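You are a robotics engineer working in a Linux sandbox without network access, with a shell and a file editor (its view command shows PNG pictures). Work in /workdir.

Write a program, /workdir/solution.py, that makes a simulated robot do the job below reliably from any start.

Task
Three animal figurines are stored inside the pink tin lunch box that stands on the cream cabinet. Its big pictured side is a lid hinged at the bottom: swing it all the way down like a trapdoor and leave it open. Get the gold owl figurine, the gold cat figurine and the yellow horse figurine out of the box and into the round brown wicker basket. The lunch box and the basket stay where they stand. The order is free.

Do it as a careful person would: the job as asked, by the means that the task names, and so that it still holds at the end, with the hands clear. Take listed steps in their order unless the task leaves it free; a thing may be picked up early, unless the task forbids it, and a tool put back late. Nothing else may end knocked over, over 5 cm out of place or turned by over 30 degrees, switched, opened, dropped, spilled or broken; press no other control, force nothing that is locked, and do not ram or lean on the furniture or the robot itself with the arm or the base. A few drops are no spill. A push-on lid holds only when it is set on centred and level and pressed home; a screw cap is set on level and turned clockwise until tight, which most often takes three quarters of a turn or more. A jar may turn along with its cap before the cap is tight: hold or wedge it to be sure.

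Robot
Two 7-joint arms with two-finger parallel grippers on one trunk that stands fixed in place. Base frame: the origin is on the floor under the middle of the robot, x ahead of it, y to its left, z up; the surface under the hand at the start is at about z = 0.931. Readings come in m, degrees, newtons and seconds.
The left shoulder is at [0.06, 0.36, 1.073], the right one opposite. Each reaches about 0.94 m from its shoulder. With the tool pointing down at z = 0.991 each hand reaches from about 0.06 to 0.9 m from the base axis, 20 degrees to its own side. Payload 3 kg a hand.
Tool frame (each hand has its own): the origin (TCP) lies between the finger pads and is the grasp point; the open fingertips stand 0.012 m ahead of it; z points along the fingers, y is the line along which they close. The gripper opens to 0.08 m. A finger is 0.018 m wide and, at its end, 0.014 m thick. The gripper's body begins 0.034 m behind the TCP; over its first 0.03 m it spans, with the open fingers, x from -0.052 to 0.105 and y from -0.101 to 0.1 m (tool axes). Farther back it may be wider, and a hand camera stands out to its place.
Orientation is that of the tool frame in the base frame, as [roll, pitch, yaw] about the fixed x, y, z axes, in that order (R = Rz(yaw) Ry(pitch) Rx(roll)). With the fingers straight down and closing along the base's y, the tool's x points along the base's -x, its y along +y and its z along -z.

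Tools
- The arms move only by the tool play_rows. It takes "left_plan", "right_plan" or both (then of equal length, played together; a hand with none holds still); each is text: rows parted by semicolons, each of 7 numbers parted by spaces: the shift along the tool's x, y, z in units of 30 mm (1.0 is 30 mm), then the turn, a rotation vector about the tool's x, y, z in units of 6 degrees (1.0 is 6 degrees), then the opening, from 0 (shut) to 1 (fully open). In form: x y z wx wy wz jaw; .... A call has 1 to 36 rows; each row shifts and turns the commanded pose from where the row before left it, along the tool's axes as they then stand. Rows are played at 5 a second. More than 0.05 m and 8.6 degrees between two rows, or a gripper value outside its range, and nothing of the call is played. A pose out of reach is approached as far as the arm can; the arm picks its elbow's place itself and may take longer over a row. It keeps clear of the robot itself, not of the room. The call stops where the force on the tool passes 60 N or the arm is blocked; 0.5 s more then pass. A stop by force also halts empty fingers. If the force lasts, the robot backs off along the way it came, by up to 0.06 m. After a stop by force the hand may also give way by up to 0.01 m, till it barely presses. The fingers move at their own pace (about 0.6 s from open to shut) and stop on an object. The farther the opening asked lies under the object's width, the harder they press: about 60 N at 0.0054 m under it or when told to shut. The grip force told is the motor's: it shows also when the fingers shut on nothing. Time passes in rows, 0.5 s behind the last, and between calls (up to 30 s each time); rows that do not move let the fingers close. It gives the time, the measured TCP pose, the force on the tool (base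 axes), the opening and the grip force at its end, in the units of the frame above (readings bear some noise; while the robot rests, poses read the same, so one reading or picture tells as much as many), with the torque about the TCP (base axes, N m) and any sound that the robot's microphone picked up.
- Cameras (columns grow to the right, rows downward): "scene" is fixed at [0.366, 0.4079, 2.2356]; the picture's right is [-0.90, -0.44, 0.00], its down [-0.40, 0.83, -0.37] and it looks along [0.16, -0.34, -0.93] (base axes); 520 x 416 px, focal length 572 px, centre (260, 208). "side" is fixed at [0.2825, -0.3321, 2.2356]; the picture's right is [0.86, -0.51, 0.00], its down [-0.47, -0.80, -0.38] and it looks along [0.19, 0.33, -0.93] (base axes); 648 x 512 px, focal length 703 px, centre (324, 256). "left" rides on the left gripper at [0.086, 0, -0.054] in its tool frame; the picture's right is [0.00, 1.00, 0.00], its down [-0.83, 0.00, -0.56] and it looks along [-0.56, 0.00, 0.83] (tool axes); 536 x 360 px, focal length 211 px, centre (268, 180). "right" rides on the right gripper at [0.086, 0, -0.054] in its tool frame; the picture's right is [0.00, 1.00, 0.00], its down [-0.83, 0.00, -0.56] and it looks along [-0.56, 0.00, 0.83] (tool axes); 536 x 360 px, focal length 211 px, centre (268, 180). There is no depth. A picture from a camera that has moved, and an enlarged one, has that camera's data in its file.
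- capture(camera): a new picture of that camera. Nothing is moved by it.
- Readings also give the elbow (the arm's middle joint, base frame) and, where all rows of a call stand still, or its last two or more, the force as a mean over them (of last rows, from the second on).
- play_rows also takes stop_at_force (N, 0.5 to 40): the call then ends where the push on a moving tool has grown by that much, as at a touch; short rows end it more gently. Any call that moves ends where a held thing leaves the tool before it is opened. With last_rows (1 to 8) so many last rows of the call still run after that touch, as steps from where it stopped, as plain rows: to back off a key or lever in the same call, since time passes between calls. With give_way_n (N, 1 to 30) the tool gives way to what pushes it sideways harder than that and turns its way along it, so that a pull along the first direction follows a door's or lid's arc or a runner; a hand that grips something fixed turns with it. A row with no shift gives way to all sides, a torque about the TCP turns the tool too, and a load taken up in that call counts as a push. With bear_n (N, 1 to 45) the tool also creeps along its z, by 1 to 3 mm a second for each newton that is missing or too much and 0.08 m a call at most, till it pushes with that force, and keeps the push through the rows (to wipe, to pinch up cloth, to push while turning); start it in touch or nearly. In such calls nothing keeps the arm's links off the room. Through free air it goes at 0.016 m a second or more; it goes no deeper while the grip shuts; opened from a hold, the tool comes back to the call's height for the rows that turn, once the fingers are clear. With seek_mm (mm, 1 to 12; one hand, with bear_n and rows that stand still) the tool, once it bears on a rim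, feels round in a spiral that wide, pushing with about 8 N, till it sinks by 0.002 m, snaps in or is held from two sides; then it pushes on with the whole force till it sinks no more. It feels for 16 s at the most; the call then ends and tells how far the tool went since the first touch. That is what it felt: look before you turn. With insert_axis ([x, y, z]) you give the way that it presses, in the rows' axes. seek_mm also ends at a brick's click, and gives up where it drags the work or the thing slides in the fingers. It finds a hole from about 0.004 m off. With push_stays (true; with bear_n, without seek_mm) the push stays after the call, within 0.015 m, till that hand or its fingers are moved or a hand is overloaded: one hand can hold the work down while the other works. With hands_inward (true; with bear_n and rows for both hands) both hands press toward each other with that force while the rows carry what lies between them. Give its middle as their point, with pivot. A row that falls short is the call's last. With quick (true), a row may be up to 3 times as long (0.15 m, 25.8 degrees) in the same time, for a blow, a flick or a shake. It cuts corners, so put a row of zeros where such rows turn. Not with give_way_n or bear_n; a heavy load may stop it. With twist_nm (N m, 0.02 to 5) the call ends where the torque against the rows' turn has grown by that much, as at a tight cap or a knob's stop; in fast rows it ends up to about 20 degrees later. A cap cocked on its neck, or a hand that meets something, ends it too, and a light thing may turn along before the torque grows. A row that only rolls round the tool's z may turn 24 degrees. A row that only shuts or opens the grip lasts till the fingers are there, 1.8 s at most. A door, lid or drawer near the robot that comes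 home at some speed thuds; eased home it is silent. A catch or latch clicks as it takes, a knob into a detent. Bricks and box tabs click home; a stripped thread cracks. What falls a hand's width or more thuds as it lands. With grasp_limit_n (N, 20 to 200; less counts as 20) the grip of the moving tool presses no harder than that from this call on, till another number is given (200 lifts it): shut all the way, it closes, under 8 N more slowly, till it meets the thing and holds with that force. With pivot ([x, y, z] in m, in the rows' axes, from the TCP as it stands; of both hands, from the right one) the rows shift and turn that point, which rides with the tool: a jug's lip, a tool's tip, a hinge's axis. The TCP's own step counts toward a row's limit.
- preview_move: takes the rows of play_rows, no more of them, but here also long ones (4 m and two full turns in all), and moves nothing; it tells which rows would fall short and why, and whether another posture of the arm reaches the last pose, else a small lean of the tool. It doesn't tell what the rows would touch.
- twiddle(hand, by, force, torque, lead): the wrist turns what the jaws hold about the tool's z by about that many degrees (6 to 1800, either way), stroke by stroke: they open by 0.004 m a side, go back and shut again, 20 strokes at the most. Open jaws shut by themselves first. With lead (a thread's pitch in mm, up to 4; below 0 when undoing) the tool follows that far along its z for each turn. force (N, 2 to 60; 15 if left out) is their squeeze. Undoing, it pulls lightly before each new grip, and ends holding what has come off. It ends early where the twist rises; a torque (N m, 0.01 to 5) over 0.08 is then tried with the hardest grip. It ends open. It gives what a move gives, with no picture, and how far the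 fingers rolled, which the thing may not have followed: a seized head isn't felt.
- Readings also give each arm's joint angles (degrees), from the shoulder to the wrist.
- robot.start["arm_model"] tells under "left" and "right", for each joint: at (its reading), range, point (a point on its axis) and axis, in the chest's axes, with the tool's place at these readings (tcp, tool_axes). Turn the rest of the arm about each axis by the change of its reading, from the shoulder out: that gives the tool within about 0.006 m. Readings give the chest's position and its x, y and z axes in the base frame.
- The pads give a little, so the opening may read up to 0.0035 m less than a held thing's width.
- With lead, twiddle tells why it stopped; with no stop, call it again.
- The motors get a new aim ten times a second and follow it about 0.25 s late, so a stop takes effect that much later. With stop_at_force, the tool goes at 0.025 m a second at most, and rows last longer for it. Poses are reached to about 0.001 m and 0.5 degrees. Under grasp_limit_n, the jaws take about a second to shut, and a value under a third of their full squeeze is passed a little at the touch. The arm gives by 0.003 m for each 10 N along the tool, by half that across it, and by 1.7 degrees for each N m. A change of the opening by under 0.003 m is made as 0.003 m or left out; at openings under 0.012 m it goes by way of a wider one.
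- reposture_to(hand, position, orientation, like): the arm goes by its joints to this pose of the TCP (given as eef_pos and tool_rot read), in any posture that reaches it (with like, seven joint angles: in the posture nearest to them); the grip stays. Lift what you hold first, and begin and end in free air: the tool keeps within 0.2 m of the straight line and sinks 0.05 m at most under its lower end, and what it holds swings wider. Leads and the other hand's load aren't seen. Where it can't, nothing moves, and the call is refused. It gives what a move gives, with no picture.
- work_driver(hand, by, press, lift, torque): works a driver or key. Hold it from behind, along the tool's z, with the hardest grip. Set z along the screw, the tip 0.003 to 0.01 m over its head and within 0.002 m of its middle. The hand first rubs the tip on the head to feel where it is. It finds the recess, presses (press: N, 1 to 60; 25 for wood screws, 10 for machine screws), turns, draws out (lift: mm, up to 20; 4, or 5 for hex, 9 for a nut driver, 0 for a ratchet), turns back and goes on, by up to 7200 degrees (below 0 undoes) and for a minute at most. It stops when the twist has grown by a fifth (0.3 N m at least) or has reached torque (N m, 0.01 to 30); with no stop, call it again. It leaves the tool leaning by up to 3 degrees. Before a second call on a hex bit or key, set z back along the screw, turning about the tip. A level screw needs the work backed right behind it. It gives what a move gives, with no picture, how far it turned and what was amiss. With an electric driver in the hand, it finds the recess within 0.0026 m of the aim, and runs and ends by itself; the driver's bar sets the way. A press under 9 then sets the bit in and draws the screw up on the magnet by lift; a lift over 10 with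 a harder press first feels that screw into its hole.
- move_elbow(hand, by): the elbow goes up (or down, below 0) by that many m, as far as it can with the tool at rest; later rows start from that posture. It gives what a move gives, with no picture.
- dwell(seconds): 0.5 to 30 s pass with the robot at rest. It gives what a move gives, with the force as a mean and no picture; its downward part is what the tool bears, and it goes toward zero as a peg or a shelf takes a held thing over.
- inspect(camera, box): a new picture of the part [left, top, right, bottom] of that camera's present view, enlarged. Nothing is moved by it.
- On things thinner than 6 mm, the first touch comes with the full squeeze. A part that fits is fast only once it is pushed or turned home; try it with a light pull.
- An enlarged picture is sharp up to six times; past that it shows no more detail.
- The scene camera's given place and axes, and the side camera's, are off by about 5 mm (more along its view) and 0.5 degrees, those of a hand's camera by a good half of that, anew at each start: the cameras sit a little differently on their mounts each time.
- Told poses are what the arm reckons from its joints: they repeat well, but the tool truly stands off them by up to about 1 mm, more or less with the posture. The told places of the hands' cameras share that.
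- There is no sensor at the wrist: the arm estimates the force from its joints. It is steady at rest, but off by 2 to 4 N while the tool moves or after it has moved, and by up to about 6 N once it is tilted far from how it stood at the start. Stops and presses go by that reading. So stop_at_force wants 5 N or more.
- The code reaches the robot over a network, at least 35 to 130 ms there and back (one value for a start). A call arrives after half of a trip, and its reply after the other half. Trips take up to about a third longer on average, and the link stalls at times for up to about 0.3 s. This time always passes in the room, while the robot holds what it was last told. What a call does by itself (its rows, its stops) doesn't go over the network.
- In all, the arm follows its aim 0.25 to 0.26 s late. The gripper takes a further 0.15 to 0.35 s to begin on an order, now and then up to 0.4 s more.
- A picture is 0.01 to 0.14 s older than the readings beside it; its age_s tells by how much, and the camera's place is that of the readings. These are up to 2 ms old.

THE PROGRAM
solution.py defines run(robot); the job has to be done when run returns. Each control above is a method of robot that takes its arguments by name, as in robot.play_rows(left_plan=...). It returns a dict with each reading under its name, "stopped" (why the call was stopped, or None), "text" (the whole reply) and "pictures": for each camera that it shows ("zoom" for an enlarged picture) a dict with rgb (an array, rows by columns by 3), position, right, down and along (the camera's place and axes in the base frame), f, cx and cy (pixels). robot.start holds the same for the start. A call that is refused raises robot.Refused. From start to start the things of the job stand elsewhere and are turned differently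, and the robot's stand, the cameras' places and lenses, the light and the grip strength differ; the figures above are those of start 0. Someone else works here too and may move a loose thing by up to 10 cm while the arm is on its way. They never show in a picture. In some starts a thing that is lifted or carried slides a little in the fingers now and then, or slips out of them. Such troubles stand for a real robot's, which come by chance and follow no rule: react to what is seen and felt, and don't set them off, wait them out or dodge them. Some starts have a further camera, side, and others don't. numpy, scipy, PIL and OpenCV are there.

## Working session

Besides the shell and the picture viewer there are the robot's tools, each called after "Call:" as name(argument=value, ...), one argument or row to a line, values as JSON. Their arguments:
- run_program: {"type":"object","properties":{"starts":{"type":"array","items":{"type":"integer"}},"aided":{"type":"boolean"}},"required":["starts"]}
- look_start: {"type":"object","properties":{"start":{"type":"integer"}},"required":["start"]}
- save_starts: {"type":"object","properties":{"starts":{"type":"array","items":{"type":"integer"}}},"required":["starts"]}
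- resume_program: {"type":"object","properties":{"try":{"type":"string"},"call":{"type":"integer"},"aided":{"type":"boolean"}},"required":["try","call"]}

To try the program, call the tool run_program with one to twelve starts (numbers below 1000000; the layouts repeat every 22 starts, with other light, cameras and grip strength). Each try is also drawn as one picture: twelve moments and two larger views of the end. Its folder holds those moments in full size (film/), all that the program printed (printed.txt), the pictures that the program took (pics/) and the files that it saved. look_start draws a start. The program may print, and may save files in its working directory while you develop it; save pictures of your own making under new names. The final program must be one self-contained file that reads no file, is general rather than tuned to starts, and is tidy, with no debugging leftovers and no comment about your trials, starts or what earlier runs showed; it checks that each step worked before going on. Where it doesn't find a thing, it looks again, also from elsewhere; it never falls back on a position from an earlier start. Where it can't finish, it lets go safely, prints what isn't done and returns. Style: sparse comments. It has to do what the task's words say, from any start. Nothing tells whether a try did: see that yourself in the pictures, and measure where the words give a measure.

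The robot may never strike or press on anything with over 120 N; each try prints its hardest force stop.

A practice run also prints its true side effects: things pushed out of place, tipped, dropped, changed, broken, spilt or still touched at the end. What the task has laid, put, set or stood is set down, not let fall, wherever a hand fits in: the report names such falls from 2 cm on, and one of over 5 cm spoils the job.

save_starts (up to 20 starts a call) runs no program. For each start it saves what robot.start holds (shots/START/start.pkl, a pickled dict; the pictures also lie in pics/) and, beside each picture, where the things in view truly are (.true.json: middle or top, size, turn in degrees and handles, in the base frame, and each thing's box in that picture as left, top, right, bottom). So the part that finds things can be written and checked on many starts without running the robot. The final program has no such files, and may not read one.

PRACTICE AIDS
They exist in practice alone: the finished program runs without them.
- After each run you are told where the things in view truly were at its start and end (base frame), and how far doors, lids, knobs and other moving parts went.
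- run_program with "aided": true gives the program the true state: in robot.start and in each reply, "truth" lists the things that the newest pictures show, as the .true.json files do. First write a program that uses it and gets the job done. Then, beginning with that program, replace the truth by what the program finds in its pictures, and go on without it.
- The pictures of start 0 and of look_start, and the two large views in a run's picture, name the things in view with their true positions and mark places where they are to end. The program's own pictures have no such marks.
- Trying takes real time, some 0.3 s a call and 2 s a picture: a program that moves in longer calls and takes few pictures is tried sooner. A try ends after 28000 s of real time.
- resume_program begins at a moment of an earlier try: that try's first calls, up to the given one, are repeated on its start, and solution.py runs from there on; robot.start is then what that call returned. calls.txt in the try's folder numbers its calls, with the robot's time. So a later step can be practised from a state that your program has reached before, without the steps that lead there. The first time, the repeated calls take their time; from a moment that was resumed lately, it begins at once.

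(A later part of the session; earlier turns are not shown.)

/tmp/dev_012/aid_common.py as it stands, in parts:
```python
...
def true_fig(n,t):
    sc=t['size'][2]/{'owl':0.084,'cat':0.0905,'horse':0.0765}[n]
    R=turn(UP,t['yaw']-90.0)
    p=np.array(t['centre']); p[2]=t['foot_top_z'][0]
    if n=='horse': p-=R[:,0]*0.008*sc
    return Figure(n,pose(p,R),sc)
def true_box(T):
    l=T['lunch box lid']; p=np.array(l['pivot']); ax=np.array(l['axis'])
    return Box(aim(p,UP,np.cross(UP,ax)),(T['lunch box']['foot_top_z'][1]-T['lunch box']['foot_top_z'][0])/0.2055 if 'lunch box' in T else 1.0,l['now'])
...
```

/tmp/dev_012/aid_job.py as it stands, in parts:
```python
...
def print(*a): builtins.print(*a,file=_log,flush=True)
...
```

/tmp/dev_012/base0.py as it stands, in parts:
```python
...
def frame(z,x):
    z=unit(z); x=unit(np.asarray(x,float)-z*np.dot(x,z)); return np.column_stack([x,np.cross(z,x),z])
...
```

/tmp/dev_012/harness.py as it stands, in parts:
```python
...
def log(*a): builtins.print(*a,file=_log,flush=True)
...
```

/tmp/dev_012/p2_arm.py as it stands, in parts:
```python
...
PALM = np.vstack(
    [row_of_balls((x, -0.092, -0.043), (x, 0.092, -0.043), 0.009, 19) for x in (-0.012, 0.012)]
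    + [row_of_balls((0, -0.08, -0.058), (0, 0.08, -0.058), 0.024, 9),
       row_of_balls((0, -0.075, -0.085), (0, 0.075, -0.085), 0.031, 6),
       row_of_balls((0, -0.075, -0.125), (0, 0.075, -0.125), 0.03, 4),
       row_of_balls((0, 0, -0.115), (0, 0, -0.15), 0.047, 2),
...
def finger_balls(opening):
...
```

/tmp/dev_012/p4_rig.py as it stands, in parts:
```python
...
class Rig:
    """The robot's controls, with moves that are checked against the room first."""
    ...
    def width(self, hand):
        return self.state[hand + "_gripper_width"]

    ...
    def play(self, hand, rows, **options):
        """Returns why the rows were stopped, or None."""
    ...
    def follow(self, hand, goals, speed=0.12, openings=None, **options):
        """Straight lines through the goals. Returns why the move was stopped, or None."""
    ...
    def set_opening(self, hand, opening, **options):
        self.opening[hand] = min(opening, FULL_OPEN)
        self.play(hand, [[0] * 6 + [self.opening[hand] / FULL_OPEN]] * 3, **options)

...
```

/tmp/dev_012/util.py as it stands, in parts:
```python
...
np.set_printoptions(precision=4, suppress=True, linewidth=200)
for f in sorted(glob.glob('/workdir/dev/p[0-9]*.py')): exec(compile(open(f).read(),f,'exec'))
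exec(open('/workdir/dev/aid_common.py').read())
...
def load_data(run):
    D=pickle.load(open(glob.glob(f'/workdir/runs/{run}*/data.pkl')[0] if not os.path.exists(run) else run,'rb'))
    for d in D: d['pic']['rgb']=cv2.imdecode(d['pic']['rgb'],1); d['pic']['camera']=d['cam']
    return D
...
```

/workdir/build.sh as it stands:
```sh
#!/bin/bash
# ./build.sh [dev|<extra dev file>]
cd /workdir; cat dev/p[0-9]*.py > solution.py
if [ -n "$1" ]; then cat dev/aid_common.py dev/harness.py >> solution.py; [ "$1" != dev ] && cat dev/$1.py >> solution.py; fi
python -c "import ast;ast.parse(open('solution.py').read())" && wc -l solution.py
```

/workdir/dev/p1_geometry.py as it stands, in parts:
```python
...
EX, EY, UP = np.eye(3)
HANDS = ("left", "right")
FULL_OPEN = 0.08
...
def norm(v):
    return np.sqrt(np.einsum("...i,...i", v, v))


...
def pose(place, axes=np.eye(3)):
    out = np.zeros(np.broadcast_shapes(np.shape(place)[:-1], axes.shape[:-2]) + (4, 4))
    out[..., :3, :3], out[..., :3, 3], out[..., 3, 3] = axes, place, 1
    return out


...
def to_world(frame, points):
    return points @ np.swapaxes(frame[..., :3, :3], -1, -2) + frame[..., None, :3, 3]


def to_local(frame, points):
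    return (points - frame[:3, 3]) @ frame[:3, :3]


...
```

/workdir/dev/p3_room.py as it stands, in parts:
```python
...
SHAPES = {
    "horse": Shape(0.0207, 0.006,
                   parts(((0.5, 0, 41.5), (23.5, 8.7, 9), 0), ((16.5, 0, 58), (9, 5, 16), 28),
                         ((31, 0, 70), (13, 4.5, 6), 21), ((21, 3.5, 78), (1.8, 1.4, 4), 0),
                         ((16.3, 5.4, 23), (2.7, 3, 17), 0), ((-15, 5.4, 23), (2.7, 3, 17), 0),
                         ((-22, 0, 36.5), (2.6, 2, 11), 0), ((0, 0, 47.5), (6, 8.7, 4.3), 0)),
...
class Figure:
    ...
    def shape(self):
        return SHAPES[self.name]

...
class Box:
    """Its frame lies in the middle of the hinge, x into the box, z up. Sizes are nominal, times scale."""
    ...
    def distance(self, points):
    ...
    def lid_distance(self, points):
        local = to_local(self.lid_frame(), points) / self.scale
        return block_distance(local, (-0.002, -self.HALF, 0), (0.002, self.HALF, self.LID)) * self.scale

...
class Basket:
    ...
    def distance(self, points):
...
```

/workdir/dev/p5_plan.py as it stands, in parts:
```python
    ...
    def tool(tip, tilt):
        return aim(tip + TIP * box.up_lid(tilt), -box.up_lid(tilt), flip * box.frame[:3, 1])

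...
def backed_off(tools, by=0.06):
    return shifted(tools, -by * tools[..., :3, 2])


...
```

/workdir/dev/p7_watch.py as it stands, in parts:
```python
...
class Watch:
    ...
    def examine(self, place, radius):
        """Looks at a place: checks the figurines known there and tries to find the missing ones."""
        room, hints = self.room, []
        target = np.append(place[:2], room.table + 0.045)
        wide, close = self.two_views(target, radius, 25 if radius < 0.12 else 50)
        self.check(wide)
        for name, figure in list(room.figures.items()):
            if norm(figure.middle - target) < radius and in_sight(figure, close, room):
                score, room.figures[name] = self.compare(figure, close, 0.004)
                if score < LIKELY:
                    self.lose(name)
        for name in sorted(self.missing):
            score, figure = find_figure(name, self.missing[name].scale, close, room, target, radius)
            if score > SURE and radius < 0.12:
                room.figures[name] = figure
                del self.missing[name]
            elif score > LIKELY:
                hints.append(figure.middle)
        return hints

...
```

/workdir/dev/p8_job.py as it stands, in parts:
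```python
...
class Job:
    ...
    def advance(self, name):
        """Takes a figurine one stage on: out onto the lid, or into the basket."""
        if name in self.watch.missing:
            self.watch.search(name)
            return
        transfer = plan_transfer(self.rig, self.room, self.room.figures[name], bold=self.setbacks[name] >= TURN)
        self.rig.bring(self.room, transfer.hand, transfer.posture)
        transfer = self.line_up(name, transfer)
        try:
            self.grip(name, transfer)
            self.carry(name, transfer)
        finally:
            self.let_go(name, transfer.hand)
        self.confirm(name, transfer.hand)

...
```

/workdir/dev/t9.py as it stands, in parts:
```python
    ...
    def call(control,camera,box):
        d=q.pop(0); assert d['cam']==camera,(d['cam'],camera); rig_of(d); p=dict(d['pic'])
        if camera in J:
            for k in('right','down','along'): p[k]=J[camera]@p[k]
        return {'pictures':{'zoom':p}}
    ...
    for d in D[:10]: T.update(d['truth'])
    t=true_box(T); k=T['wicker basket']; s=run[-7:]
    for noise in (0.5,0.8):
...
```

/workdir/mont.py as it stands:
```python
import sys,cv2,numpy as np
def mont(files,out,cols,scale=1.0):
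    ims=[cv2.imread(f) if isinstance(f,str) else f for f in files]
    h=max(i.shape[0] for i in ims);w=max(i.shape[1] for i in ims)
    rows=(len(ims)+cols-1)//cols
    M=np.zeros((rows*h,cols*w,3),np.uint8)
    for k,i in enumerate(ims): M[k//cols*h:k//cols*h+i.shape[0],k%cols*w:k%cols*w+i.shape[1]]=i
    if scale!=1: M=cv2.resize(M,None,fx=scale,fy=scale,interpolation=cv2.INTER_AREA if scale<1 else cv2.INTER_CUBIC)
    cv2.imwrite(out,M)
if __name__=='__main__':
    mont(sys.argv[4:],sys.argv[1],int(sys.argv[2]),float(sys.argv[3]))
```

```bash
cd /workdir && cat > dev/track.py <<'EOF'
import sys; sys.path.insert(0,'/workdir/dev')
from util import *
run,name=sys.argv[1:3]
D=pickle.load(open(glob.glob(f'/workdir/runs/{run}*/data.pkl')[0],'rb')); last=None
for i,d in enumerate(D):
    T=d['truth']
    if name+' figurine' not in T or 'lunch box lid' not in T: continue
    b=true_box(T); t=T[name+' figurine']
    s='box %s yaw %.1f | %s in box %s yaw %.0f tilt %s | basket rel %s'%(b.frame[:2,3],np.degrees(np.arctan2(b.frame[1,0],b.frame[0,0])),name,(to_local(b.frame,np.array(t['centre']))*1000).round(),t['yaw'],t['tilt'],(np.subtract(t['centre'],T['wicker basket']['centre'])*1000).round())
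    if s!=last: print(i,d['label'][:14],s)
    last=s
EOF
python dev/track.py 013_start65 cat; python dev/track.py 013_start60 cat; grep -n '#10[89]\|#11[0-8]' runs/013_start65/log.txt | cut -c1-200;  grep -n '#10[0-9]' runs/013_start60/log.txt | cut -c1-200
```

```text
0  box [0.723 0.061] yaw -4.6 | cat in box [ 24. -64.  44.] yaw -95 tilt 0 | basket rel [181. 221.   1.]
23 confirm horse box [0.723 0.061] yaw -4.6 | cat in box [ 24. -65.  44.] yaw -95 tilt 0 | basket rel [181. 220.   1.]
42 examine (array box [0.723 0.061] yaw -4.6 | cat in box [ 56. -75.  44.] yaw -112 tilt 0 | basket rel [212. 208.   1.]
73 examine (array box [0.726 0.054] yaw -1.1 | cat in box [ 58. -76.  44.] yaw -133 tilt 0 | basket rel [221. 203.   1.]
83 examine (array box [0.727 0.051] yaw 0.0 | cat in box [ 57. -75.  44.] yaw -143 tilt 0 | basket rel [223. 202.   1.]
95 examine (array box [0.738 0.051] yaw 2.9 | cat in box [ 57. -76.  44.] yaw -125 tilt 0 | basket rel [238. 204.   1.]
107 examine (array box [0.743 0.045] yaw 5.7 | cat in box [ 56. -74.  44.] yaw -140 tilt 0 | basket rel [245. 203.   1.]
119 examine (array box [0.748 0.042] yaw 6.9 | cat in box [ 57. -74.  44.] yaw -155 tilt 0 | basket rel [253. 201.   1.]
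131 examine (array box [0.751 0.039] yaw 8.0 | cat in box [ 58. -74.  44.] yaw -154 tilt 0 | basket rel [258. 200.   1.]
0  box [0.663 0.125] yaw -0.6 | cat in box [ 25. -65.  43.] yaw -90 tilt 0 | basket rel [ 34. 227.   0.]
34 examine (array box [0.664 0.125] yaw 0.0 | cat in box [ 60. -77.  43.] yaw -82 tilt 0 | basket rel [ 71. 215.   0.]
53 confirm owl box [0.664 0.125] yaw 0.0 | cat in box [ 60. -77.  43.] yaw -82 tilt 0 | basket rel [ 71. 214.   0.]
65 examine (array box [0.672 0.122] yaw 2.9 | cat in box [ 59. -80.  43.] yaw -23 tilt 0 | basket rel [ 82. 211.   0.]
77 examine (array box [0.683 0.105] yaw 4.0 | cat in box [ 61. -79.  43.] yaw -20 tilt 0 | basket rel [ 96. 196.   0.]
109 examine (array box [0.698 0.091] yaw 6.9 | cat in box [ 61. -80.  43.] yaw -11 tilt 0 | basket rel [115. 185.   0.]
133 examine (array box [0.716 0.076] yaw 10.4 | cat in box [ 60. -79.  43.] yaw -11 tilt 0 | basket rel [136. 175.   0.]
186:     #111 play r 157.5 [0.6786, 0.0183, 1.0079] F [0.5, 0.5, 1.4] w 0.035 q [ 37  30   7 102 -97  64 -51]  gap 0.072 
187:     #112 play r 158.6 [0.6967, 0.0107, 1.0036] F [-0.1, -0.4, 1.6] w 0.035 q [ 36  32   6 100 -98  62 -51]  gap 0.064 
188:     #113 play r 160.8 [0.7328, -0.0034, 0.9926] F [0.1, 0.9, 2.0] w 0.035 q [  34   36    5   95 -100   59  -52]  gap 0.052 
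189:     #114 play r 162.5 [0.7324, -0.0033, 0.9939] F [-0.2, 0.7, 1.9] w 0.0 q [  34   35    5   95 -100   59  -52]  gap 0.055 stopped in row 1 (right hand): the held thing left the tool; the command
191:     #115 play r 164.2 [0.7324, -0.0034, 0.9939] F [0.0, 0.7, 1.9] w 0.012 q [  34   35    5   95 -100   59  -52]  gap 0.055 
192:     #116 play r 166.2 [0.6832, 0.0163, 1.0481] F [0.3, -0.4, 1.2] w 0.012 q [ 36  26   7 101 -95  62 -56]  gap 0.081 
193:     #117 play r 168.2 [0.6831, 0.0163, 1.0483] F [0.0, 0.0, 1.3] w 0.0797 q [ 36  26   7 101 -95  62 -56]  gap 0.081 
197:     #118 repo r 169.6 [0.5946, 0.1312, 1.0259] F [1.6, -0.3, 2.4] w 0.0797 q [ 49  36  11  91 -90  81 -54] dq 0 gap 0.078 
171:     #104 play r 143.9 [0.6195, 0.0766, 1.0061] F [-2.2, 2.2, 1.8] w 0.0369 q [  49   28    1  106 -101   66  -45]  gap 0.053 
172:     #105 play r 144.9 [0.6389, 0.0714, 1.0022] F [-2.0, 2.2, 2.1] w 0.0369 q [  48   30    1  104 -102   64  -46]  gap 0.044 
173:     #106 play r 147.1 [0.6764, 0.0625, 0.9951] F [-2.8, 3.2, 2.5] w 0.0369 q [  45   34   -1   99 -103   61  -46]  gap 0.036 
174:     #107 play r 148.7 [0.6766, 0.0621, 0.9953] F [-1.8, 3.7, 2.1] w 0.0 q [  45   34   -1   99 -104   61  -46]  gap 0.037 
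176:     #108 play r 150.2 [0.6765, 0.0622, 0.9953] F [-1.6, 3.8, 2.2] w 0.0121 q [  45   34   -1   99 -104   61  -46]  gap 0.037 
177:     #109 play r 152.2 [0.6379, 0.0721, 1.0566] F [-0.2, 0.0, 1.9] w 0.0121 q [  47   25    1  104 -100   63  -51]  gap 0.077 
```

```bash
cd /workdir && cat > dev/grips.py <<'EOF'
import sys; sys.path.insert(0,'/workdir/dev')
from util import *
for run in sorted(sum((glob.glob(f'/workdir/runs/{p}') for p in sys.argv[1:]),[])):
    if not os.path.exists(run+'/data.pkl') or not os.path.exists(run+'/log.txt'): continue
    D=pickle.load(open(run+'/data.pkl','rb')); L=open(run+'/log.txt').read().split('\n'); pic=None; out=[]
    for i,l in enumerate(L):
        m=re.match(r'     pic (\d+) (\w+)',l)
        if m: pic=int(m[1]); cam=m[2]
        if l.startswith('plan_transfer'): kind='B' if 'BASKET' in l else 'L'
        m=re.match(r'line_up (\w+) \d',l)
        if m:
            n=m[1]; d=D[pic]; t=d['truth'][n+' figurine']; tool=d['tools'][cam].copy(); ws=[]; res='ok'
            for j in range(i+1,len(L)):
                mm=re.match(r'     #\d+ play . [\d.]+ \[(.*?)\] F .* w ([\d.]+)',L[j])
                if mm: ws.append(float(mm[2])); p=np.array(eval(mm[1]))
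                if L[j].startswith('grip'): tool[:3,3]=p; k=len(ws)-1
                if 'TROUBLE' in L[j]: res=L[j][:5]+'!'+('slip' if 'left the tool' in L[j] else '')
                if L[j].startswith('carry') or 'TROUBLE' in L[j]: break
            if t['tilt']>10: out.append(f'{n}{kind} lying {res}'); continue
            f=true_fig(n,t); P=to_local(tool,to_world(f.frame,f.scale*np.array([g.point for g in f.shape.grips]))); g=norm(P).argmin()
            out.append(f'{n}{kind}{g} x{P[g,0]*1000:+.0f} z{P[g,2]*1000:+.0f} w{ws[k]*1000:.1f}>{ws[-2 if "slip" in res else -1]*1000:.1f} {res}')
    print(run[-11:].replace('start',''),' | '.join(out))
EOF
python dev/grips.py '01[123]*'
```

```text
011_45 horseL0 x+1 z+6 w10.0>10.0 ok | horseB0 x-2 z+6 w10.1>9.7 ok | catL0 x+1 z+5 w27.6>27.6 ok | catB0 x+1 z+4 w30.7>30.7 carry!slip | catB lying ok | owlL0 x-1 z+7 w33.2>32.5 ok | owlB0 x-2 z+7 w31.8>31.4 carry! | owlB0 x-1 z+5 w32.2>32.2 ok
011_47 horseL0 x-1 z+4 w9.3>9.3 ok | horseB0 x-2 z+7 w8.6>8.6 ok | catL0 x+1 z+6 w25.9>25.9 ok | catB0 x+0 z+5 w26.2>26.2 ok | owlL0 x+2 z+2 w31.7>31.4 ok | owlB0 x+1 z+5 w32.0>32.0 ok
011_51 horseL0 x+0 z+7 w9.5>9.5 ok | horseB0 x-3 z+5 w9.7>9.7 ok | catL0 x-1 z+1 w27.5>27.5 ok | catB0 x+1 z+5 w30.2>30.0 ok | owlL0 x-0 z+4 w31.5>31.5 ok | owlB0 x-1 z+4 w31.5>31.5 ok
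011_63 horseL0 x-0 z+5 w9.9>9.9 ok | horseB0 x+1 z+6 w10.1>10.1 ok | catL0 x-0 z+4 w28.8>28.8 ok | catB0 x+3 z+6 w32.3>31.5 ok | owlL0 x-1 z+5 w33.4>33.4 ok | owlB0 x-0 z+7 w31.9>29.7 ok
012_48 horseL0 x+1 z+7 w10.6>10.6 ok | horseB0 x-3 z+7 w10.6>10.6 ok | catL0 x+1 z+1 w30.0>30.0 ok | catB0 x+1 z+5 w33.3>33.3 ok | owlL0 x-0 z+1 w34.0>34.0 ok | owlB0 x-1 z+5 w33.0>32.7 ok
012_49 horseL0 x+2 z+6 w10.1>10.1 ok | horseB0 x+0 z+6 w10.3>10.3 ok | catL0 x+1 z-2 w30.2>30.2 ok | catB0 x+0 z+3 w33.1>33.1 ok | owlL0 x+1 z+1 w33.8>33.8 ok | owlB0 x+3 z+3 w32.9>32.9 ok
012_50 horseL0 x+0 z+6 w9.9>9.9 ok | horseB0 x-2 z+5 w10.3>10.3 ok | catL0 x+0 z-0 w29.6>29.6 ok | catB0 x+1 z+5 w29.6>29.6 ok | owlL0 x+0 z+6 w33.4>33.4 ok | owlB0 x+0 z+5 w30.8>29.6 ok
012_51 horseL0 x+0 z+5 w9.7>9.7 ok | horseB0 x-2 z+6 w9.0>9.0 ok | catL0 x+1 z+6 w26.2>26.2 ok | catB0 x-0 z+6 w26.9>26.9 ok | owlL0 x+0 z+3 w31.7>31.5 ok | owlB0 x+1 z+4 w30.7>30.4 ok
012_52 horseL0 x+1 z+7 w9.4>9.4 ok | horseB0 x-3 z+5 w9.5>9.5 ok | owlL0 x+0 z+6 w32.6>32.6 ok | owlB0 x+1 z+5 w31.9>31.9 ok
012_53 horseL0 x+2 z+6 w9.9>9.9 ok | horseB0 x-3 z+4 w10.0>9.9 ok | catL0 x+1 z+4 w28.9>28.7 ok | catB0 x-1 z+4 w33.0>31.5 ok | owlL0 x+2 z+5 w34.5>34.5 ok | owlB0 x+3 z+4 w30.4>30.4 ok
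012_55 horseL0 x+1 z+6 w9.9>9.6 ok | horseB0 x-1 z+6 w10.1>10.1 ok | catL0 x-0 z+2 w28.1>28.1 ok | catB0 x-0 z+6 w27.3>27.3 ok | owlL0 x-1 z+5 w32.8>32.8 ok | owlB0 x+1 z+5 w32.8>32.8 ok
012_56 
012_57 horseL0 x+1 z+7 w10.1>10.1 ok | horseB0 x-1 z+5 w10.1>10.1 ok | catL0 x+0 z+0 w29.5>29.5 ok | catB0 x+0 z+4 w28.8>28.3 ok | owlL0 x-0 z+5 w33.1>33.1 ok | owlB0 x-1 z+4 w33.8>33.1 ok
012_58 horseL0 x+1 z+6 w10.1>9.9 ok | horseB0 x-3 z+6 w9.9>7.5 ok | owlL0 x+1 z+6 w33.6>33.9 ok | owlB0 x+4 z+7 w33.3>30.7 ok
012_59 horseL0 x+2 z+6 w10.1>10.1 carry!slip | horseB0 x-1 z+4 w10.7>10.7 carry!slip | catL0 x-0 z-1 w28.6>28.6 ok | catB0 x+1 z+5 w32.1>32.1 ok | owlL0 x-1 z+3 w33.2>31.7 ok | owlB0 x+1 z+5 w31.9>31.9 ok
012_60 horseL0 x+1 z+7 w9.5>9.5 ok | horseB0 x-2 z+6 w9.7>9.5 ok | catL0 x+1 z+4 w28.2>28.2 carry!slip | owlL0 x+1 z+6 w33.3>33.3 ok | owlB0 x+1 z+4 w32.5>32.5 ok
013_52 horseL0 x-1 z+6 w9.4>9.2 ok | horseB0 x+0 z+8 w8.6>8.5 ok | catL0 x+1 z+1 w29.3>29.2 ok | catB0 x+1 z+5 w27.2>27.2 ok | owlL0 x-0 z+3 w33.3>33.1 ok | owlB0 x-1 z+3 w32.2>32.2 ok
013_56 horseL0 x+1 z+5 w10.1>10.0 ok | horseB0 x-2 z+9 w8.8>8.8 ok | owlL0 x+2 z+2 w32.1>31.9 ok | owlB0 x-1 z+3 w31.2>31.2 ok | catL0 x+0 z+1 w28.1>27.9 ok | catB0 x+3 z+4 w27.4>27.4 ok
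013_58 horseL0 x+1 z+5 w10.1>10.1 ok | horseB0 x-2 z+6 w9.9>7.5 ok | catL0 x+0 z+4 w29.0>29.0 ok | catB0 x+0 z+6 w32.5>32.5 carry!slip | catB0 x-0 z+5 w29.0>29.0 ok | owlL0 x+2 z+7 w33.9>29.3 carry! | owlL0 x+1 z-1 w33.9>33.3 ok | owlB0 x-0 z+4 w32.8>32.8 carry!slip | owlB0 x+0 z+6 w33.6>33.1 ok
013_59 horseL0 x+3 z+6 w10.1>10.1 ok | horseB0 x-3 z+2 w10.5>8.8 ok | catL0 x+1 z+0 w28.6>19.3 carry!slip | catL0 x+2 z+2 w28.3>28.3 ok | catB0 x+2 z+4 w28.3>28.3 ok | owlL0 x+0 z+5 w33.0>31.3 ok | owlB0 x-2 z+10 w31.7>31.7 ok
013_60 horseL0 x+0 z+7 w9.2>9.2 ok | horseB0 x-3 z+6 w9.7>9.5 ok | catL0 x+1 z+5 w0.0>0.0 grip ! | owlL0 x+0 z+5 w33.5>33.5 ok | owlB0 x-1 z+4 w29.1>29.1 ok | catL0 x-1 z+10 w28.1>27.9 carry!slip | catL0 x-1 z+9 w0.0>0.0 grip ! | catL0 x+4 z+6 w0.0>0.0 grip ! | catL0 x+3 z+4 w0.0>0.0 grip !
013_61 horseL0 x+0 z+5 w9.9>9.8 ok | horseB0 x-2 z+5 w9.9>9.9 carry!slip | catL0 x+0 z+4 w26.4>26.4 ok | catB0 x+0 z+6 w29.6>29.1 ok | owlL0 x+1 z+4 w31.4>31.4 ok | owlB0 x+0 z+7 w31.7>31.4 ok
013_64 horseL0 x+0 z+6 w9.6>9.6 ok | horseB0 x-1 z+6 w10.0>10.0 ok | owlL0 x-0 z+4 w33.2>33.2 ok | owlB0 x-3 z+7 w32.4>32.4 ok | catL0 x-2 z+2 w28.4>28.4 ok | catB0 x+1 z+5 w30.8>29.8 ok
013_65 horseL0 x+4 z+6 w10.1>10.1 ok | horseB0 x-3 z+2 w10.3>9.6 ok | catL0 x+1 z+4 w0.0>0.0 grip ! | owlL0 x+2 z+6 w34.8>34.3 ok | owlB0 x-1 z+5 w33.1>32.6 ok | catL0 x+8 z+12 w0.0>0.0 grip ! | catL0 x-6 z+12 w0.0>0.0 grip ! | catL0 x+2 z+12 w0.0>0.0 grip ! | catL0 x-2 z+11 w0.0>0.0 grip ! | catL0 x-1 z+9 w0.0>0.0 grip ! | catL0 x-8 z+13 w36.5>36.5 grip ! | catL0 x+0 z+12 w0.0>0.0 grip !
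```

```bash
cd /workdir && cat > dev/moves.py <<'EOF'
import sys; sys.path.insert(0,'/workdir/dev')
from util import *
for run in sorted(sum((glob.glob(f'/workdir/runs/{p}') for p in sys.argv[1:]),[])):
    if not os.path.exists(run+'/data.pkl'): continue
    D=pickle.load(open(run+'/data.pkl','rb')); out=[]
    for name in list(SHAPES)+['basket']:
        last=None; key=name+' figurine' if name!='basket' else 'wicker basket'
        for i,d in enumerate(D):
            T=d['truth']
            if key not in T or 'lunch box lid' not in T: continue
            b=true_box(T); t=T[key]; p=to_local(b.frame,np.array(t['centre']))*1000 if name!='basket' else np.array(t['centre'])*1000
            if last is not None and norm(p-last)>10 and (name=='basket' or last[0]>0 and p[0]>-90): out.append(f"{name} pic{i} {d['label'][:8]} {last[:2].round()}->{p[:2].round()} yaw {t['yaw']:.0f} tilt {t['tilt']} lid {T['lunch box lid']['now']:.0f}")
            last=p
    print(run[-11:].replace('start',''),' | '.join(out))
EOF
python dev/moves.py '00[6-9]*' '01*'
```

```text
/006_3 horse pic28 in_done_ [ 191. -280.]->[ 189. -280.] yaw -91 tilt 0 lid 88 | cat pic40 in_done_ [ 153. -245.]->[ 153. -246.] yaw -74 tilt 0 lid 88 | owl pic52 in_done_ [580. -47.]->[ 199. -230.] yaw -1 tilt 0 lid 88
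007_44 
007_49 horse pic26 in_done_ [  97. -308.]->[  96. -308.] yaw -95 tilt 0 lid 88 | cat pic36 in_done_ [  72. -343.]->[  72. -344.] yaw -95 tilt 0 lid 88 | owl pic46 in_done_ [  70. -278.]->[  70. -278.] yaw -93 tilt 0 lid 88
007_51 horse pic26 in_done_ [   6. -334.]->[   6. -334.] yaw -96 tilt 0 lid 88 | owl pic28 out_read [24. 65.]->[414. -41.] yaw 103 tilt 0 lid 88 | owl pic30 out_done [414. -41.]->[24. 65.] yaw -94 tilt 0 lid 88
007_52 horse pic26 in_done_ [ 106. -390.]->[ 107. -393.] yaw -67 tilt 0 lid 88 | cat pic36 in_done_ [  73. -348.]->[  73. -347.] yaw -65 tilt 0 lid 88
007_54 
007_56 horse pic26 in_done_ [  55. -225.]->[  52. -228.] yaw -92 tilt 0 lid 88 | cat pic36 in_done_ [ 109. -252.]->[ 109. -254.] yaw -58 tilt 0 lid 88 | owl pic46 in_done_ [467.  -7.]->[ 102. -203.] yaw -32 tilt 0 lid 88
007_62 
007_63 horse pic18 out_read [31. -0.]->[389.  55.] yaw 47 tilt 0 lid 88 | owl pic18 out_read [23. 65.]->[380. -49.] yaw 69 tilt 0 lid 88 | owl pic20 out_done [380. -49.]->[23. 65.] yaw -128 tilt 0 lid 88 | owl pic28 out_read [23. 65.]->[380. -49.] yaw 69 tilt 0 lid 88 | owl pic30 out_done [380. -49.]->[23. 65.] yaw -128 tilt 0 lid 88 | owl pic37 out_read [23. 66.]->[380. -47.] yaw 69 tilt 0 lid 88
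008_44 
008_51 horse pic21 confirm  [  14. -339.]->[  12. -334.] yaw -91 tilt 0 lid 88 | cat pic35 confirm  [410. 172.]->[ -17. -381.] yaw -87 tilt 0 lid 88
009_51 
010_45 cat pic30 confirm  [ 24. -66.]->[-63. -53.] yaw -96 tilt 2 lid 88 | cat pic34 confirm  [  58. -289.]->[  58. -288.] yaw -115 tilt 0 lid 88 | owl pic35 line_up  [24. 65.]->[-47.  81.] yaw -127 tilt 92 lid 18
010_46 
010_51 horse pic21 confirm  [   9. -334.]->[   8. -333.] yaw -95 tilt 0 lid 88
010_54 horse pic21 confirm  [ 209. -317.]->[ 203. -316.] yaw -84 tilt 0 lid 88 | cat pic28 confirm  [ 240. -352.]->[ 237. -348.] yaw -149 tilt 0 lid 88 | owl pic35 confirm  [ 244. -288.]->[ 241. -288.] yaw -69 tilt 0 lid 88
010_62 
010_63 cat pic55 confirm  [  42. -342.]->[  43. -344.] yaw -134 tilt 0 lid 88
011_45 
011_47 horse pic32 confirm  [ 194. -281.]->[ 194. -280.] yaw -91 tilt 0 lid 88 | horse pic48 carry ca [ 194. -280.]->[ 168. -287.] yaw -91 tilt 0 lid 88 | cat pic49 confirm  [ 129. -249.]->[ 129. -247.] yaw -90 tilt 0 lid 88 | owl pic86 confirm  [ 178. -232.]->[ 179. -234.] yaw -65 tilt 0 lid 88
011_51 horse pic30 confirm  [  10. -335.]->[   8. -334.] yaw -93 tilt 0 lid 88
011_63 
012_48 horse pic30 confirm  [  16. -304.]->[  17. -305.] yaw -98 tilt 0 lid 88 | owl pic62 confirm  [  20. -251.]->[  19. -256.] yaw -95 tilt 0 lid 88
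012_49 horse pic50 confirm  [  39. -313.]->[  35. -313.] yaw -101 tilt 0 lid 88 | cat pic67 confirm  [  90. -339.]->[  89. -338.] yaw -94 tilt 0 lid 88 | owl pic86 confirm  [  77. -283.]->[  77. -282.] yaw -94 tilt 0 lid 88
012_50 
012_51 horse pic30 confirm  [  14. -336.]->[  12. -336.] yaw -91 tilt 0 lid 88
012_52 horse pic34 confirm  [  67. -355.]->[  64. -354.] yaw -82 tilt 0 lid 88 | cat pic19 line_up  [ 23. -65.]->[ 52. -59.] yaw -85 tilt 0 lid 88 | owl pic63 confirm  [ 108. -391.]->[ 102. -389.] yaw -102 tilt 0 lid 88
012_53 horse pic32 confirm  [   3. -291.]->[   1. -292.] yaw -91 tilt 0 lid 88
012_55 
012_56 
012_57 cat pic28 line_up  [ 25. -65.]->[36. 12.] yaw -83 tilt 0 lid 88
012_58 cat pic36 line_up  [ 26. -65.]->[52. -6.] yaw -97 tilt 0 lid 88
012_59 horse pic23 examine  [32. -0.]->[-69.   7.] yaw -89 tilt 2 lid 88
012_60 horse pic30 confirm  [   1. -266.]->[   2. -266.] yaw -89 tilt 0 lid 88 | cat pic34 examine  [ 25. -65.]->[ 60. -71.] yaw -74 tilt 0 lid 88
013_52 horse pic48 confirm  [  81. -382.]->[  75. -380.] yaw -126 tilt 0 lid 88 | cat pic67 confirm  [  76. -339.]->[  76. -337.] yaw -6 tilt 0 lid 88 | owl pic86 confirm  [ 129. -374.]->[ 122. -373.] yaw -67 tilt 0 lid 88
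013_56 horse pic30 confirm  [ 105. -250.]->[ 103. -251.] yaw -95 tilt 0 lid 88 | cat pic34 line_up  [ 24. -65.]->[46. -6.] yaw -93 tilt 0 lid 88 | cat pic76 confirm  [ 101. -195.]->[  99. -196.] yaw -40 tilt 0 lid 88 | owl pic55 confirm  [  57. -228.]->[  54. -230.] yaw -155 tilt 0 lid 88
013_58 owl pic73 examine  [24. 65.]->[13. 62.] yaw -81 tilt 6 lid 88
013_59 cat pic40 examine  [ 24. -65.]->[ 44. -71.] yaw -105 tilt 0 lid 88
013_60 horse pic28 confirm  [  16. -290.]->[  17. -291.] yaw -91 tilt 0 lid 88 | horse pic65 examine  [  13. -290.]->[  -9. -287.] yaw -91 tilt 0 lid 88 | cat pic34 examine  [ 25. -65.]->[ 60. -77.] yaw -82 tilt 0 lid 88
013_61 cat pic100 confirm  [   2. -278.]->[  -4. -274.] yaw -86 tilt 0 lid 88 | owl pic121 confirm  [   5. -222.]->[  -1. -222.] yaw -82 tilt 0 lid 88
013_64 horse pic28 confirm  [   9. -323.]->[  10. -324.] yaw -90 tilt 0 lid 88 | cat pic17 line_up  [ 25. -65.]->[ 54. -58.] yaw -90 tilt 0 lid 88 | cat pic78 confirm  [   0. -264.]->[  -2. -260.] yaw -114 tilt 0 lid 88
013_65 cat pic42 examine  [ 24. -65.]->[ 56. -75.] yaw -112 tilt 0 lid 88
```

```bash
cd /workdir && cat > /tmp/a.py <<'EOF'
import sys; sys.path.insert(0,'/workdir/dev')
from util import *
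for run in ('013_start60','013_start65'):
    run='/workdir/runs/'+run
    D=pickle.load(open(run+'/data.pkl','rb')); L=open(run+'/log.txt').read().split('\n')
    for i,l in enumerate(L):
        m=re.match(r'     pic (\d+) (\w+)',l)
        if m: pic=int(m[1]); cam=m[2]
        m=re.match(r'plan_transfer .*open ([\d.]+)',l)
        if m: op=float(m[1])
        if re.match(r'line_up cat \d',l):
            d=D[pic]; tool=d['tools'][cam].copy()
            for j in range(i+1,len(L)):
                mm=re.match(r'     #\d+ play . [\d.]+ \[(.*?)\] F .* w ([\d.]+)',L[j])
                if mm: p=np.array(eval(mm[1]))
                if L[j].startswith('grip'): tool[:3,3]=p; break
            b0=true_box(d['truth']); b1=true_box(D[min(pic+3,len(D)-1)]['truth']); be=Box(*d['room']['box'])
            loc=np.linalg.inv(b0.frame)@tool
            s='tcp %s z %s y %s'%((loc[:3,3]*1000).round(),loc[:3,2].round(2),loc[:3,1].round(2))
            for lab,b in (('est',be),('before',b0),('after',b1)):
                for nm,B in (('P',PALM),('F',finger_balls(op))):
                    W=to_world(tool,B[:,:3]); g=np.minimum(b.distance(W),b.lid_distance(W))-B[:,3]; k=g.argmin()
                    s+=' | %s%s %.1f'%(lab,nm,g[k]*1000)+(' %s'%(to_local(b.frame,W[k])*1000).round() if lab=='before' else '')
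            print(s, 'moved',(to_local(b0.frame,b1.frame[:3,3])*1000).round())
EOF
python /tmp/a.py; sed -n '/#23[0-9] /,/#25[0-9] /p' runs/013_start60/log.txt | grep -v 'pic\|refit\|best_fit' | cut -c1-200 | tail -22
```

```text
tcp [ 14. -63.  64.] z [ 0.95 -0.25 -0.17] y [-0.25 -0.97  0.  ] | estP 13.1 | estF 5.5 | beforeP 13.5 [-32. -51. 166.] | beforeF 7.0 [ 17. -94.  69.] | afterP 15.0 | afterF 6.9 moved [1. 0. 0.]
tcp [ 47. -72.  67.] z [ 0.76 -0.63 -0.15] y [-0.62 -0.64 -0.46] | estP 1.4 | estF 0.1 | beforeP 2.8 [ 73.  19. 105.] | beforeF 1.6 [ 34. -99.  57.] | afterP 7.3 | afterF 3.4 moved [ 8. -3.  0.]
tcp [ 49. -81.  66.] z [ 0.76 -0.62 -0.19] y [-0.62 -0.6  -0.51] | estP 0.4 | estF -3.3 | beforeP -0.1 [ 76.   7. 111.] | beforeF -3.3 [  37. -100.   55.] | afterP 3.9 | afterF 11.3 moved [ 10. -18.   0.]
tcp [ 55. -79.  62.] z [ 0.78 -0.61 -0.15] y [-0.58 -0.62 -0.53] | estP -1.9 | estF -2.9 | beforeP -2.3 [ -29. -103.   10.] | beforeF -3.8 [  44. -105.   50.] | afterP -2.9 | afterF 9.4 moved [ 14. -15.   0.]
tcp [ 56. -81.  62.] z [ 0.79 -0.59 -0.16] y [-0.57 -0.61 -0.55] | estP -2.2 | estF -3.6 | beforeP -3.8 [ -27. -105.    8.] | beforeF -3.8 [  45. -101.   50.] | afterP -4.5 | afterF 9.2 moved [ 16. -17.   0.]
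tcp [ 14. -63.  66.] z [ 0.92 -0.3  -0.26] y [-0.31 -0.95  0.  ] | estP 3.8 | estF 3.7 | beforeP 4.4 [-22. -51. 172.] | beforeF 3.9 [ 15. -94.  69.] | afterP 4.4 | afterF 3.9 moved [0. 0. 0.]
tcp [ 37. -69.  61.] z [ 0.95 -0.07 -0.3 ] y [-0.24 -0.77 -0.59] | estP 0.5 | estF -3.1 | beforeP 0.6 [  -7. -123.  150.] | beforeF -3.0 [  5. -98.  50.] | afterP 2.3 | afterF 5.3 moved [ 4. -7.  0.]
tcp [ 44. -68.  75.] z [ 0.8  -0.49 -0.33] y [-0.55 -0.82 -0.12] | estP -2.6 | estF -0.1 | beforeP -5.1 [ -3. -50. 166.] | beforeF -0.7 [ 36. -98.  74.] | afterP -3.6 | afterF 1.6 moved [ 1. -3.  0.]
tcp [ 44. -63.  66.] z [ 0.84 -0.53 -0.12] y [-0.52 -0.74 -0.43] | estP 4.7 | estF 4.9 | beforeP 4.9 [-23. -68. 156.] | beforeF 5.2 [ 35. -92.  57.] | afterP 8.2 | afterF 4.1 moved [11.  0.  0.]
tcp [ 42. -70.  69.] z [ 0.91 -0.38 -0.14] y [-0.41 -0.86 -0.32] | estP -2.6 | estF -2.7 | beforeP -1.6 [-17. -77. 164.] | beforeF -3.1 [  38. -101.   64.] | afterP 6.6 | afterF 1.6 moved [ 5. -6.  0.]
tcp [ 45. -65.  68.] z [ 0.9  -0.42 -0.1 ] y [-0.43 -0.83 -0.37] | estP 0.8 | estF 1.8 | beforeP 0.8 [-20. -72. 160.] | beforeF 1.9 [ 40. -96.  62.] | afterP 6.9 | afterF 4.7 moved [ 5. -3.  0.]
tcp [ 43. -67.  74.] z [ 0.92 -0.38 -0.09] y [-0.36 -0.76 -0.54] | estP 7.3 | estF 1.2 | beforeP 6.0 [-63. -92.  41.] | beforeF 1.9 [ 40. -96.  63.] | afterP 5.9 | afterF 4.5 moved [ 3. -3.  0.]
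tcp [ 47. -62.  66.] z [ 0.83 -0.56 -0.04] y [-0.52 -0.75 -0.4 ] | estP 5.7 | estF 6.6 | beforeP 4.3 [-63. -71.  39.] | beforeF 6.8 [ 37. -91.  59.] | afterP 4.3 | afterF 6.8 moved [0. 0. 0.]
     #230 repo r 320.3 [0.5537, 0.1421, 0.9954] F [-2.0, -0.2, -0.9] w 0.0797 q [ 52  32   4  90 -53  68 -21] dq 0 gap 0.077 
     #231 repo r 321.8 [0.6782, 0.0794, 1.0079] F [-2.4, 1.6, 1.3] w 0.0797 q [ 47  45   4  78 -85  83 -26] dq 1 gap 0.046 
     #232 play r 322.5 [0.6798, 0.0798, 1.0084] F [-1.9, 1.6, 1.2] w 0.0797 q [ 47  46   4  78 -85  82 -26]  gap 0.046 
check_basket  0.2s box err [ 0.6  0.   0.1 -0.1 -0.1  0.4] true [0.672 0.122] basket err [-1.4  0.3  0.2 -0.3 -0. ] true [0.653, -0.166]
compare  0.1s 0.49 cat err [-0.1 -0.4 -2.4] 0deg | prior cat err [ 0.9 -0.3 -1.6] 3deg
line_up cat 2.5s 
     #240 play r 328.0 [0.6797, 0.0798, 1.0081] F [-2.0, 1.6, 1.0] w 0.035 q [ 47  46   4  78 -85  82 -26]  gap 0.045 
     #241 play r 328.9 [0.6932, 0.0678, 1.0037] F [-2.7, 0.7, 2.6] w 0.035 q [ 46  46   3  78 -86  81 -26]  gap 0.042 
     #242 play r 331.3 [0.7249, 0.0451, 0.9969] F [-3.6, 4.9, 3.1] w 0.0348 q [ 44  48   2  76 -87  78 -26]  gap 0.025 
     #243 play r 333.0 [0.7253, 0.0439, 0.9967] F [-1.8, 1.8, 1.1] w 0.0 q [ 44  48   2  76 -87  78 -26]  gap 0.024 
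grip cat TROUBLE the cat wasn't gripped
     #244 play r 334.6 [0.7253, 0.0439, 0.9967] F [-1.8, 1.8, 1.2] w 0.0121 q [ 44  48   2  76 -87  78 -26]  gap 0.024 
     #245 play r 336.5 [0.6503, 0.0984, 1.0129] F [-0.5, 0.6, 1.6] w 0.0121 q [ 50  44   4  79 -84  85 -26]  gap 0.051 
     #246 play r 338.5 [0.6502, 0.0987, 1.0133] F [-1.3, 0.6, 1.4] w 0.0801 q [ 50  44   4  79 -84  85 -26]  gap 0.051 
let_go cat 0.0s 
advance cat TROUBLE the cat wasn't gripped
plan_views  0.1s right
     #247 repo r 340.1 [0.5362, 0.1724, 1.031] F [-1.2, 0.5, 0.6] w 0.0801 q [ 56  32   8  96 -90  78 -54] dq 0 gap 0.077 
     #251 repo r 342.8 [0.4725, 0.1697, 1.0277] F [-0.5, 1.5, 0.7] w 0.0801 q [ 47  21  16 105 -65  60 -40] dq 1 gap 0.073 
```

```bash
cd /workdir && sed -n '95,110p' runs/013_start60/calls.txt | cut -c1-150; cat > dev/x_depth.py <<'EOF'
np.set_printoptions(precision=4, suppress=True, linewidth=200)
def run(robot):
    rig=Rig.__new__(Rig); rig.robot=robot; rig.state=dict(robot.start); rig.opening={h:FULL_OPEN for h in HANDS}
    h='right'
    def truth():
        r=rig.call('capture',camera=h); t=[t for t in r['truth'] if t['name']=='cat figurine' and t['size'][2]<0.1][0]
        f=true_fig('cat',t); return t,to_world(f.frame,f.scale*np.array([(0.0056,0,0.0665)]))[0]
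    R=rig.tool(h)[:3,:3]
    for short in (-2,0,2,3,4,5,6,7,8):
        t,head=truth(); g=pose(head-short/1000*R[:,2]-0.002*UP,R)
        rig.set_opening(h,0.037)
        rig.follow(h,[backed_off(g,0.005),g],speed=0.025)
        t1,head1=truth()
        rig.opening[h]=0; st=rig.play(h,[[0]*7]*3,grasp_limit_n=40); w0=rig.width(h); rig.call('dwell',seconds=2); w1=rig.width(h)
        t2,head2=truth()
        print(short,'head in tool',(to_local(rig.tool(h),np.array([head,head1,head2]))*1000).round(1).tolist(),t2['yaw'],t2['tilt'],w0,w1,st)
        if w1<0.005: break
EOF
./build.sh x_depth
```

```text
95 135.4 s reposture_to
96 137.8 s reposture_to
97 139.3 s reposture_to
98 140.1 s play_rows
99 141.2 s dwell
100 141.3 s inspect
101 141.3 s inspect
102 141.4 s inspect
103 142.1 s inspect
104 143.9 s play_rows
105 144.9 s play_rows
106 147.1 s play_rows
107 148.7 s play_rows
108 150.2 s play_rows
109 152.2 s play_rows
110 154.1 s play_rows
2045 solution.py
```

Call:
resume_program(
  try="013_start60",
  call=103,
  aided=true,
)

```text
start 60: the program crashed; ended at 144 s after 2 calls; force stops 0; side effects: none; picture: runs/014_start60/film.png
truly, at the start (base frame, m): lunch box lid middle [0.652, 0.126, 1.015], turned to 7.0 degrees (shut 0.0, open 90.0); owl figurine middle [0.687, 0.19, 0.971], turned -90.0 degrees; wicker basket middle [0.653, -0.167, 0.974], turned 17.0 degrees; horse figurine middle [0.695, 0.125, 0.967], turned -90.0 degrees; cat figurine middle [0.687, 0.06, 0.974], turned -90.0 degrees; paperback book middle [0.564, 0.479, 1.055], turned 0.0 degrees; paperback book middle [0.569, 0.502, 1.055], turned 0.0 degrees; paperback book middle [0.568, 0.525, 1.055], turned 0.0 degrees; lunch box middle [0.707, 0.125, 1.028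], turned -90.0 degrees; paperback book middle [0.562, 0.549, 1.055], turned 0.0 degrees; paperback book middle [0.565, 0.574, 1.055], turned 0.0 degrees; paperback book middle [0.564, 0.597, 1.055], turned 0.0 degrees; paperback book middle [0.566, 0.622, 1.055], turned 0.0 degrees; paperback book middle [0.568, 0.645, 1.055], turned 0.0 degrees
truly, at the end (base frame, m): lunch box lid middle [0.578, 0.126, 0.933], turned to 88.2 degrees (shut 0.0, open 90.0); owl figurine middle [0.687, 0.19, 0.971], turned -90.0 degrees; wicker basket middle [0.653, -0.167, 0.974], turned 17.0 degrees; horse figurine middle [0.677, -0.166, 0.969], turned -91.0 degrees; cat figurine middle [0.687, 0.06, 0.974], turned -90.0 degrees; lunch box middle [0.707, 0.125, 1.028], turned -90.0 degrees; paperback book middle [0.564, 0.479, 1.055], turned 0.0 degrees; paperback book middle [0.569, 0.502, 1.055], turned 0.0 degrees; paperback book middle [0.568, 0.525, 1.055], turned 0.0 degrees; paperback book middle [0.562, 0.549, 1.055], turned 0.0 degrees; paperback book middle [0.565, 0.574, 1.055], turned 0.0 degrees; paperback book middle [0.564, 0.597, 1.055], turned 0.0 degrees; paperback book middle [0.566, 0.622, 1.055], turned 0.0 degrees; paperback book middle [0.568, 0.645, 1.055], turned 0.0 degrees
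truly, parts that move: lunch box lid turns from 0 (shut) to 90 (open) degrees: 7 at the start, 7 to 88.2 on the way, 88.2 at the end
Traceback (most recent call last):
  File "solution.py", line 2039, in run
    rig.set_opening(h,0.037)
    ~~~~~~~~~~~~~~~^^^^^^^^^
  File "solution.py", line 634, in set_opening
    self.play(hand, [[0] * 6 + [self.opening[hand] / FULL_OPEN]] * 3, **options)
    ~~~~~~~~~^^^^^^^^^^^^^^^^^^^^^^^^^^^^^^^^^^^^^^^^^^^^^^^^^^^^^^^^^^^^^^^^^^^
  File "solution.py", line 609, in play
    stopped = self.call("play_rows", **{hand + "_plan": plan}, **options)["stopped"]
              ~~~~~~~~~^^^^^^^^^^^^^^^^^^^^^^^^^^^^^^^^^^^^^^^^^^^^^^^^^^
  File "solution.py", line 1972, in _call
    'dq %d'%np.abs(s.joints(h)-kw['like']).max() if 'like' in kw else '','gap %.3f'%s.clearance(JOB[0].room,h,s.joints(h)[None],False)[0],(rep['stopped'] or '')[:75])
                                                                                                ~~~^^^
IndexError: list index out of range
```

```bash
cd /workdir && sed -i "s/'gap %.3f'%s.clearance(JOB\[0\].room,h,s.joints(h)\[None\],False)\[0\],/JOB and 'gap %.3f'%s.clearance(JOB[0].room,h,s.joints(h)[None],False)[0],/" dev/harness.py && ./build.sh x_depth
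```

```text
2045 solution.py
```

Call:
resume_program(
  try="013_start60",
  call=103,
  aided=true,
)

```text
start 60: the program ran to its end; ended at 192 s after 49 calls; force stops 0; side effects: none; picture: runs/015_start60/film.png
truly, at the start (base frame, m): lunch box lid middle [0.652, 0.126, 1.015], turned to 7.0 degrees (shut 0.0, open 90.0); owl figurine middle [0.687, 0.19, 0.971], turned -90.0 degrees; wicker basket middle [0.653, -0.167, 0.974], turned 17.0 degrees; horse figurine middle [0.695, 0.125, 0.967], turned -90.0 degrees; cat figurine middle [0.687, 0.06, 0.974], turned -90.0 degrees; paperback book middle [0.564, 0.479, 1.055], turned 0.0 degrees; paperback book middle [0.569, 0.502, 1.055], turned 0.0 degrees; paperback book middle [0.568, 0.525, 1.055], turned 0.0 degrees; lunch box middle [0.707, 0.125, 1.028], turned -90.0 degrees; paperback book middle [0.562, 0.549, 1.055], turned 0.0 degrees; paperback book middle [0.565, 0.574, 1.055], turned 0.0 degrees; paperback book middle [0.564, 0.597, 1.055], turned 0.0 degrees; paperback book middle [0.566, 0.622, 1.055], turned 0.0 degrees; paperback book middle [0.568, 0.645, 1.055], turned 0.0 degrees
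truly, at the end (base frame, m): lunch box lid middle [0.575, 0.122, 0.933], turned to 88.2 degrees (shut 0.0, open 90.0); owl figurine middle [0.686, 0.183, 0.971], turned -92.0 degrees; wicker basket middle [0.653, -0.167, 0.974], turned 17.0 degrees; horse figurine middle [0.677, -0.166, 0.969], turned -91.0 degrees; cat figurine middle [0.718, 0.037, 0.974], turned -95.0 degrees; lunch box middle [0.704, 0.117, 1.028], turned -92.0 degrees; paperback book middle [0.564, 0.479, 1.055], turned 0.0 degrees; paperback book middle [0.569, 0.502, 1.055], turned 0.0 degrees; paperback book middle [0.568, 0.525, 1.055], turned 0.0 degrees; paperback book middle [0.562, 0.549, 1.055], turned 0.0 degrees; paperback book middle [0.565, 0.574, 1.055], turned 0.0 degrees; paperback book middle [0.564, 0.597, 1.055], turned 0.0 degrees; paperback book middle [0.566, 0.622, 1.055], turned 0.0 degrees; paperback book middle [0.568, 0.645, 1.055], turned 0.0 degrees
truly, parts that move: lunch box lid turns from 0 (shut) to 90 (open) degrees: 7 at the start, 7 to 88.2 on the way, 88.2 at the end
-2 head in tool [[1.8, -0.8, -2.9], [1.9, -1.2, -2.0], [1.9, 2.0, -2.2]] -91.0 0 0.0292 0.0292 None
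0 head in tool [[2.4, 0.4, -0.1], [2.4, 0.4, -0.1], [2.2, 1.7, -0.7]] -91.0 0 0.0294 0.0294 None
2 head in tool [[1.5, -0.2, 1.3], [1.5, 0.8, 1.6], [1.7, 1.5, 2.8]] -91.0 0 0.0287 0.0287 None
3 head in tool [[1.8, -0.2, 2.9], [1.6, 1.0, 2.2], [1.8, 1.7, 3.4]] -91.0 0 0.0287 0.0287 None
4 head in tool [[2.1, -0.5, 3.6], [1.8, 1.8, 2.2], [2.0, 1.7, 3.2]] -91.0 0 0.0287 0.0287 None
5 head in tool [[1.8, -0.9, 3.9], [1.6, 1.4, 2.5], [1.6, 1.5, 2.5]] -91.0 0 0.0287 0.0287 None
6 head in tool [[1.8, -0.5, 5.9], [1.7, 0.7, 5.2], [8.1, 1.0, 40.9]] -95.0 0 0.0 0.0 None
```

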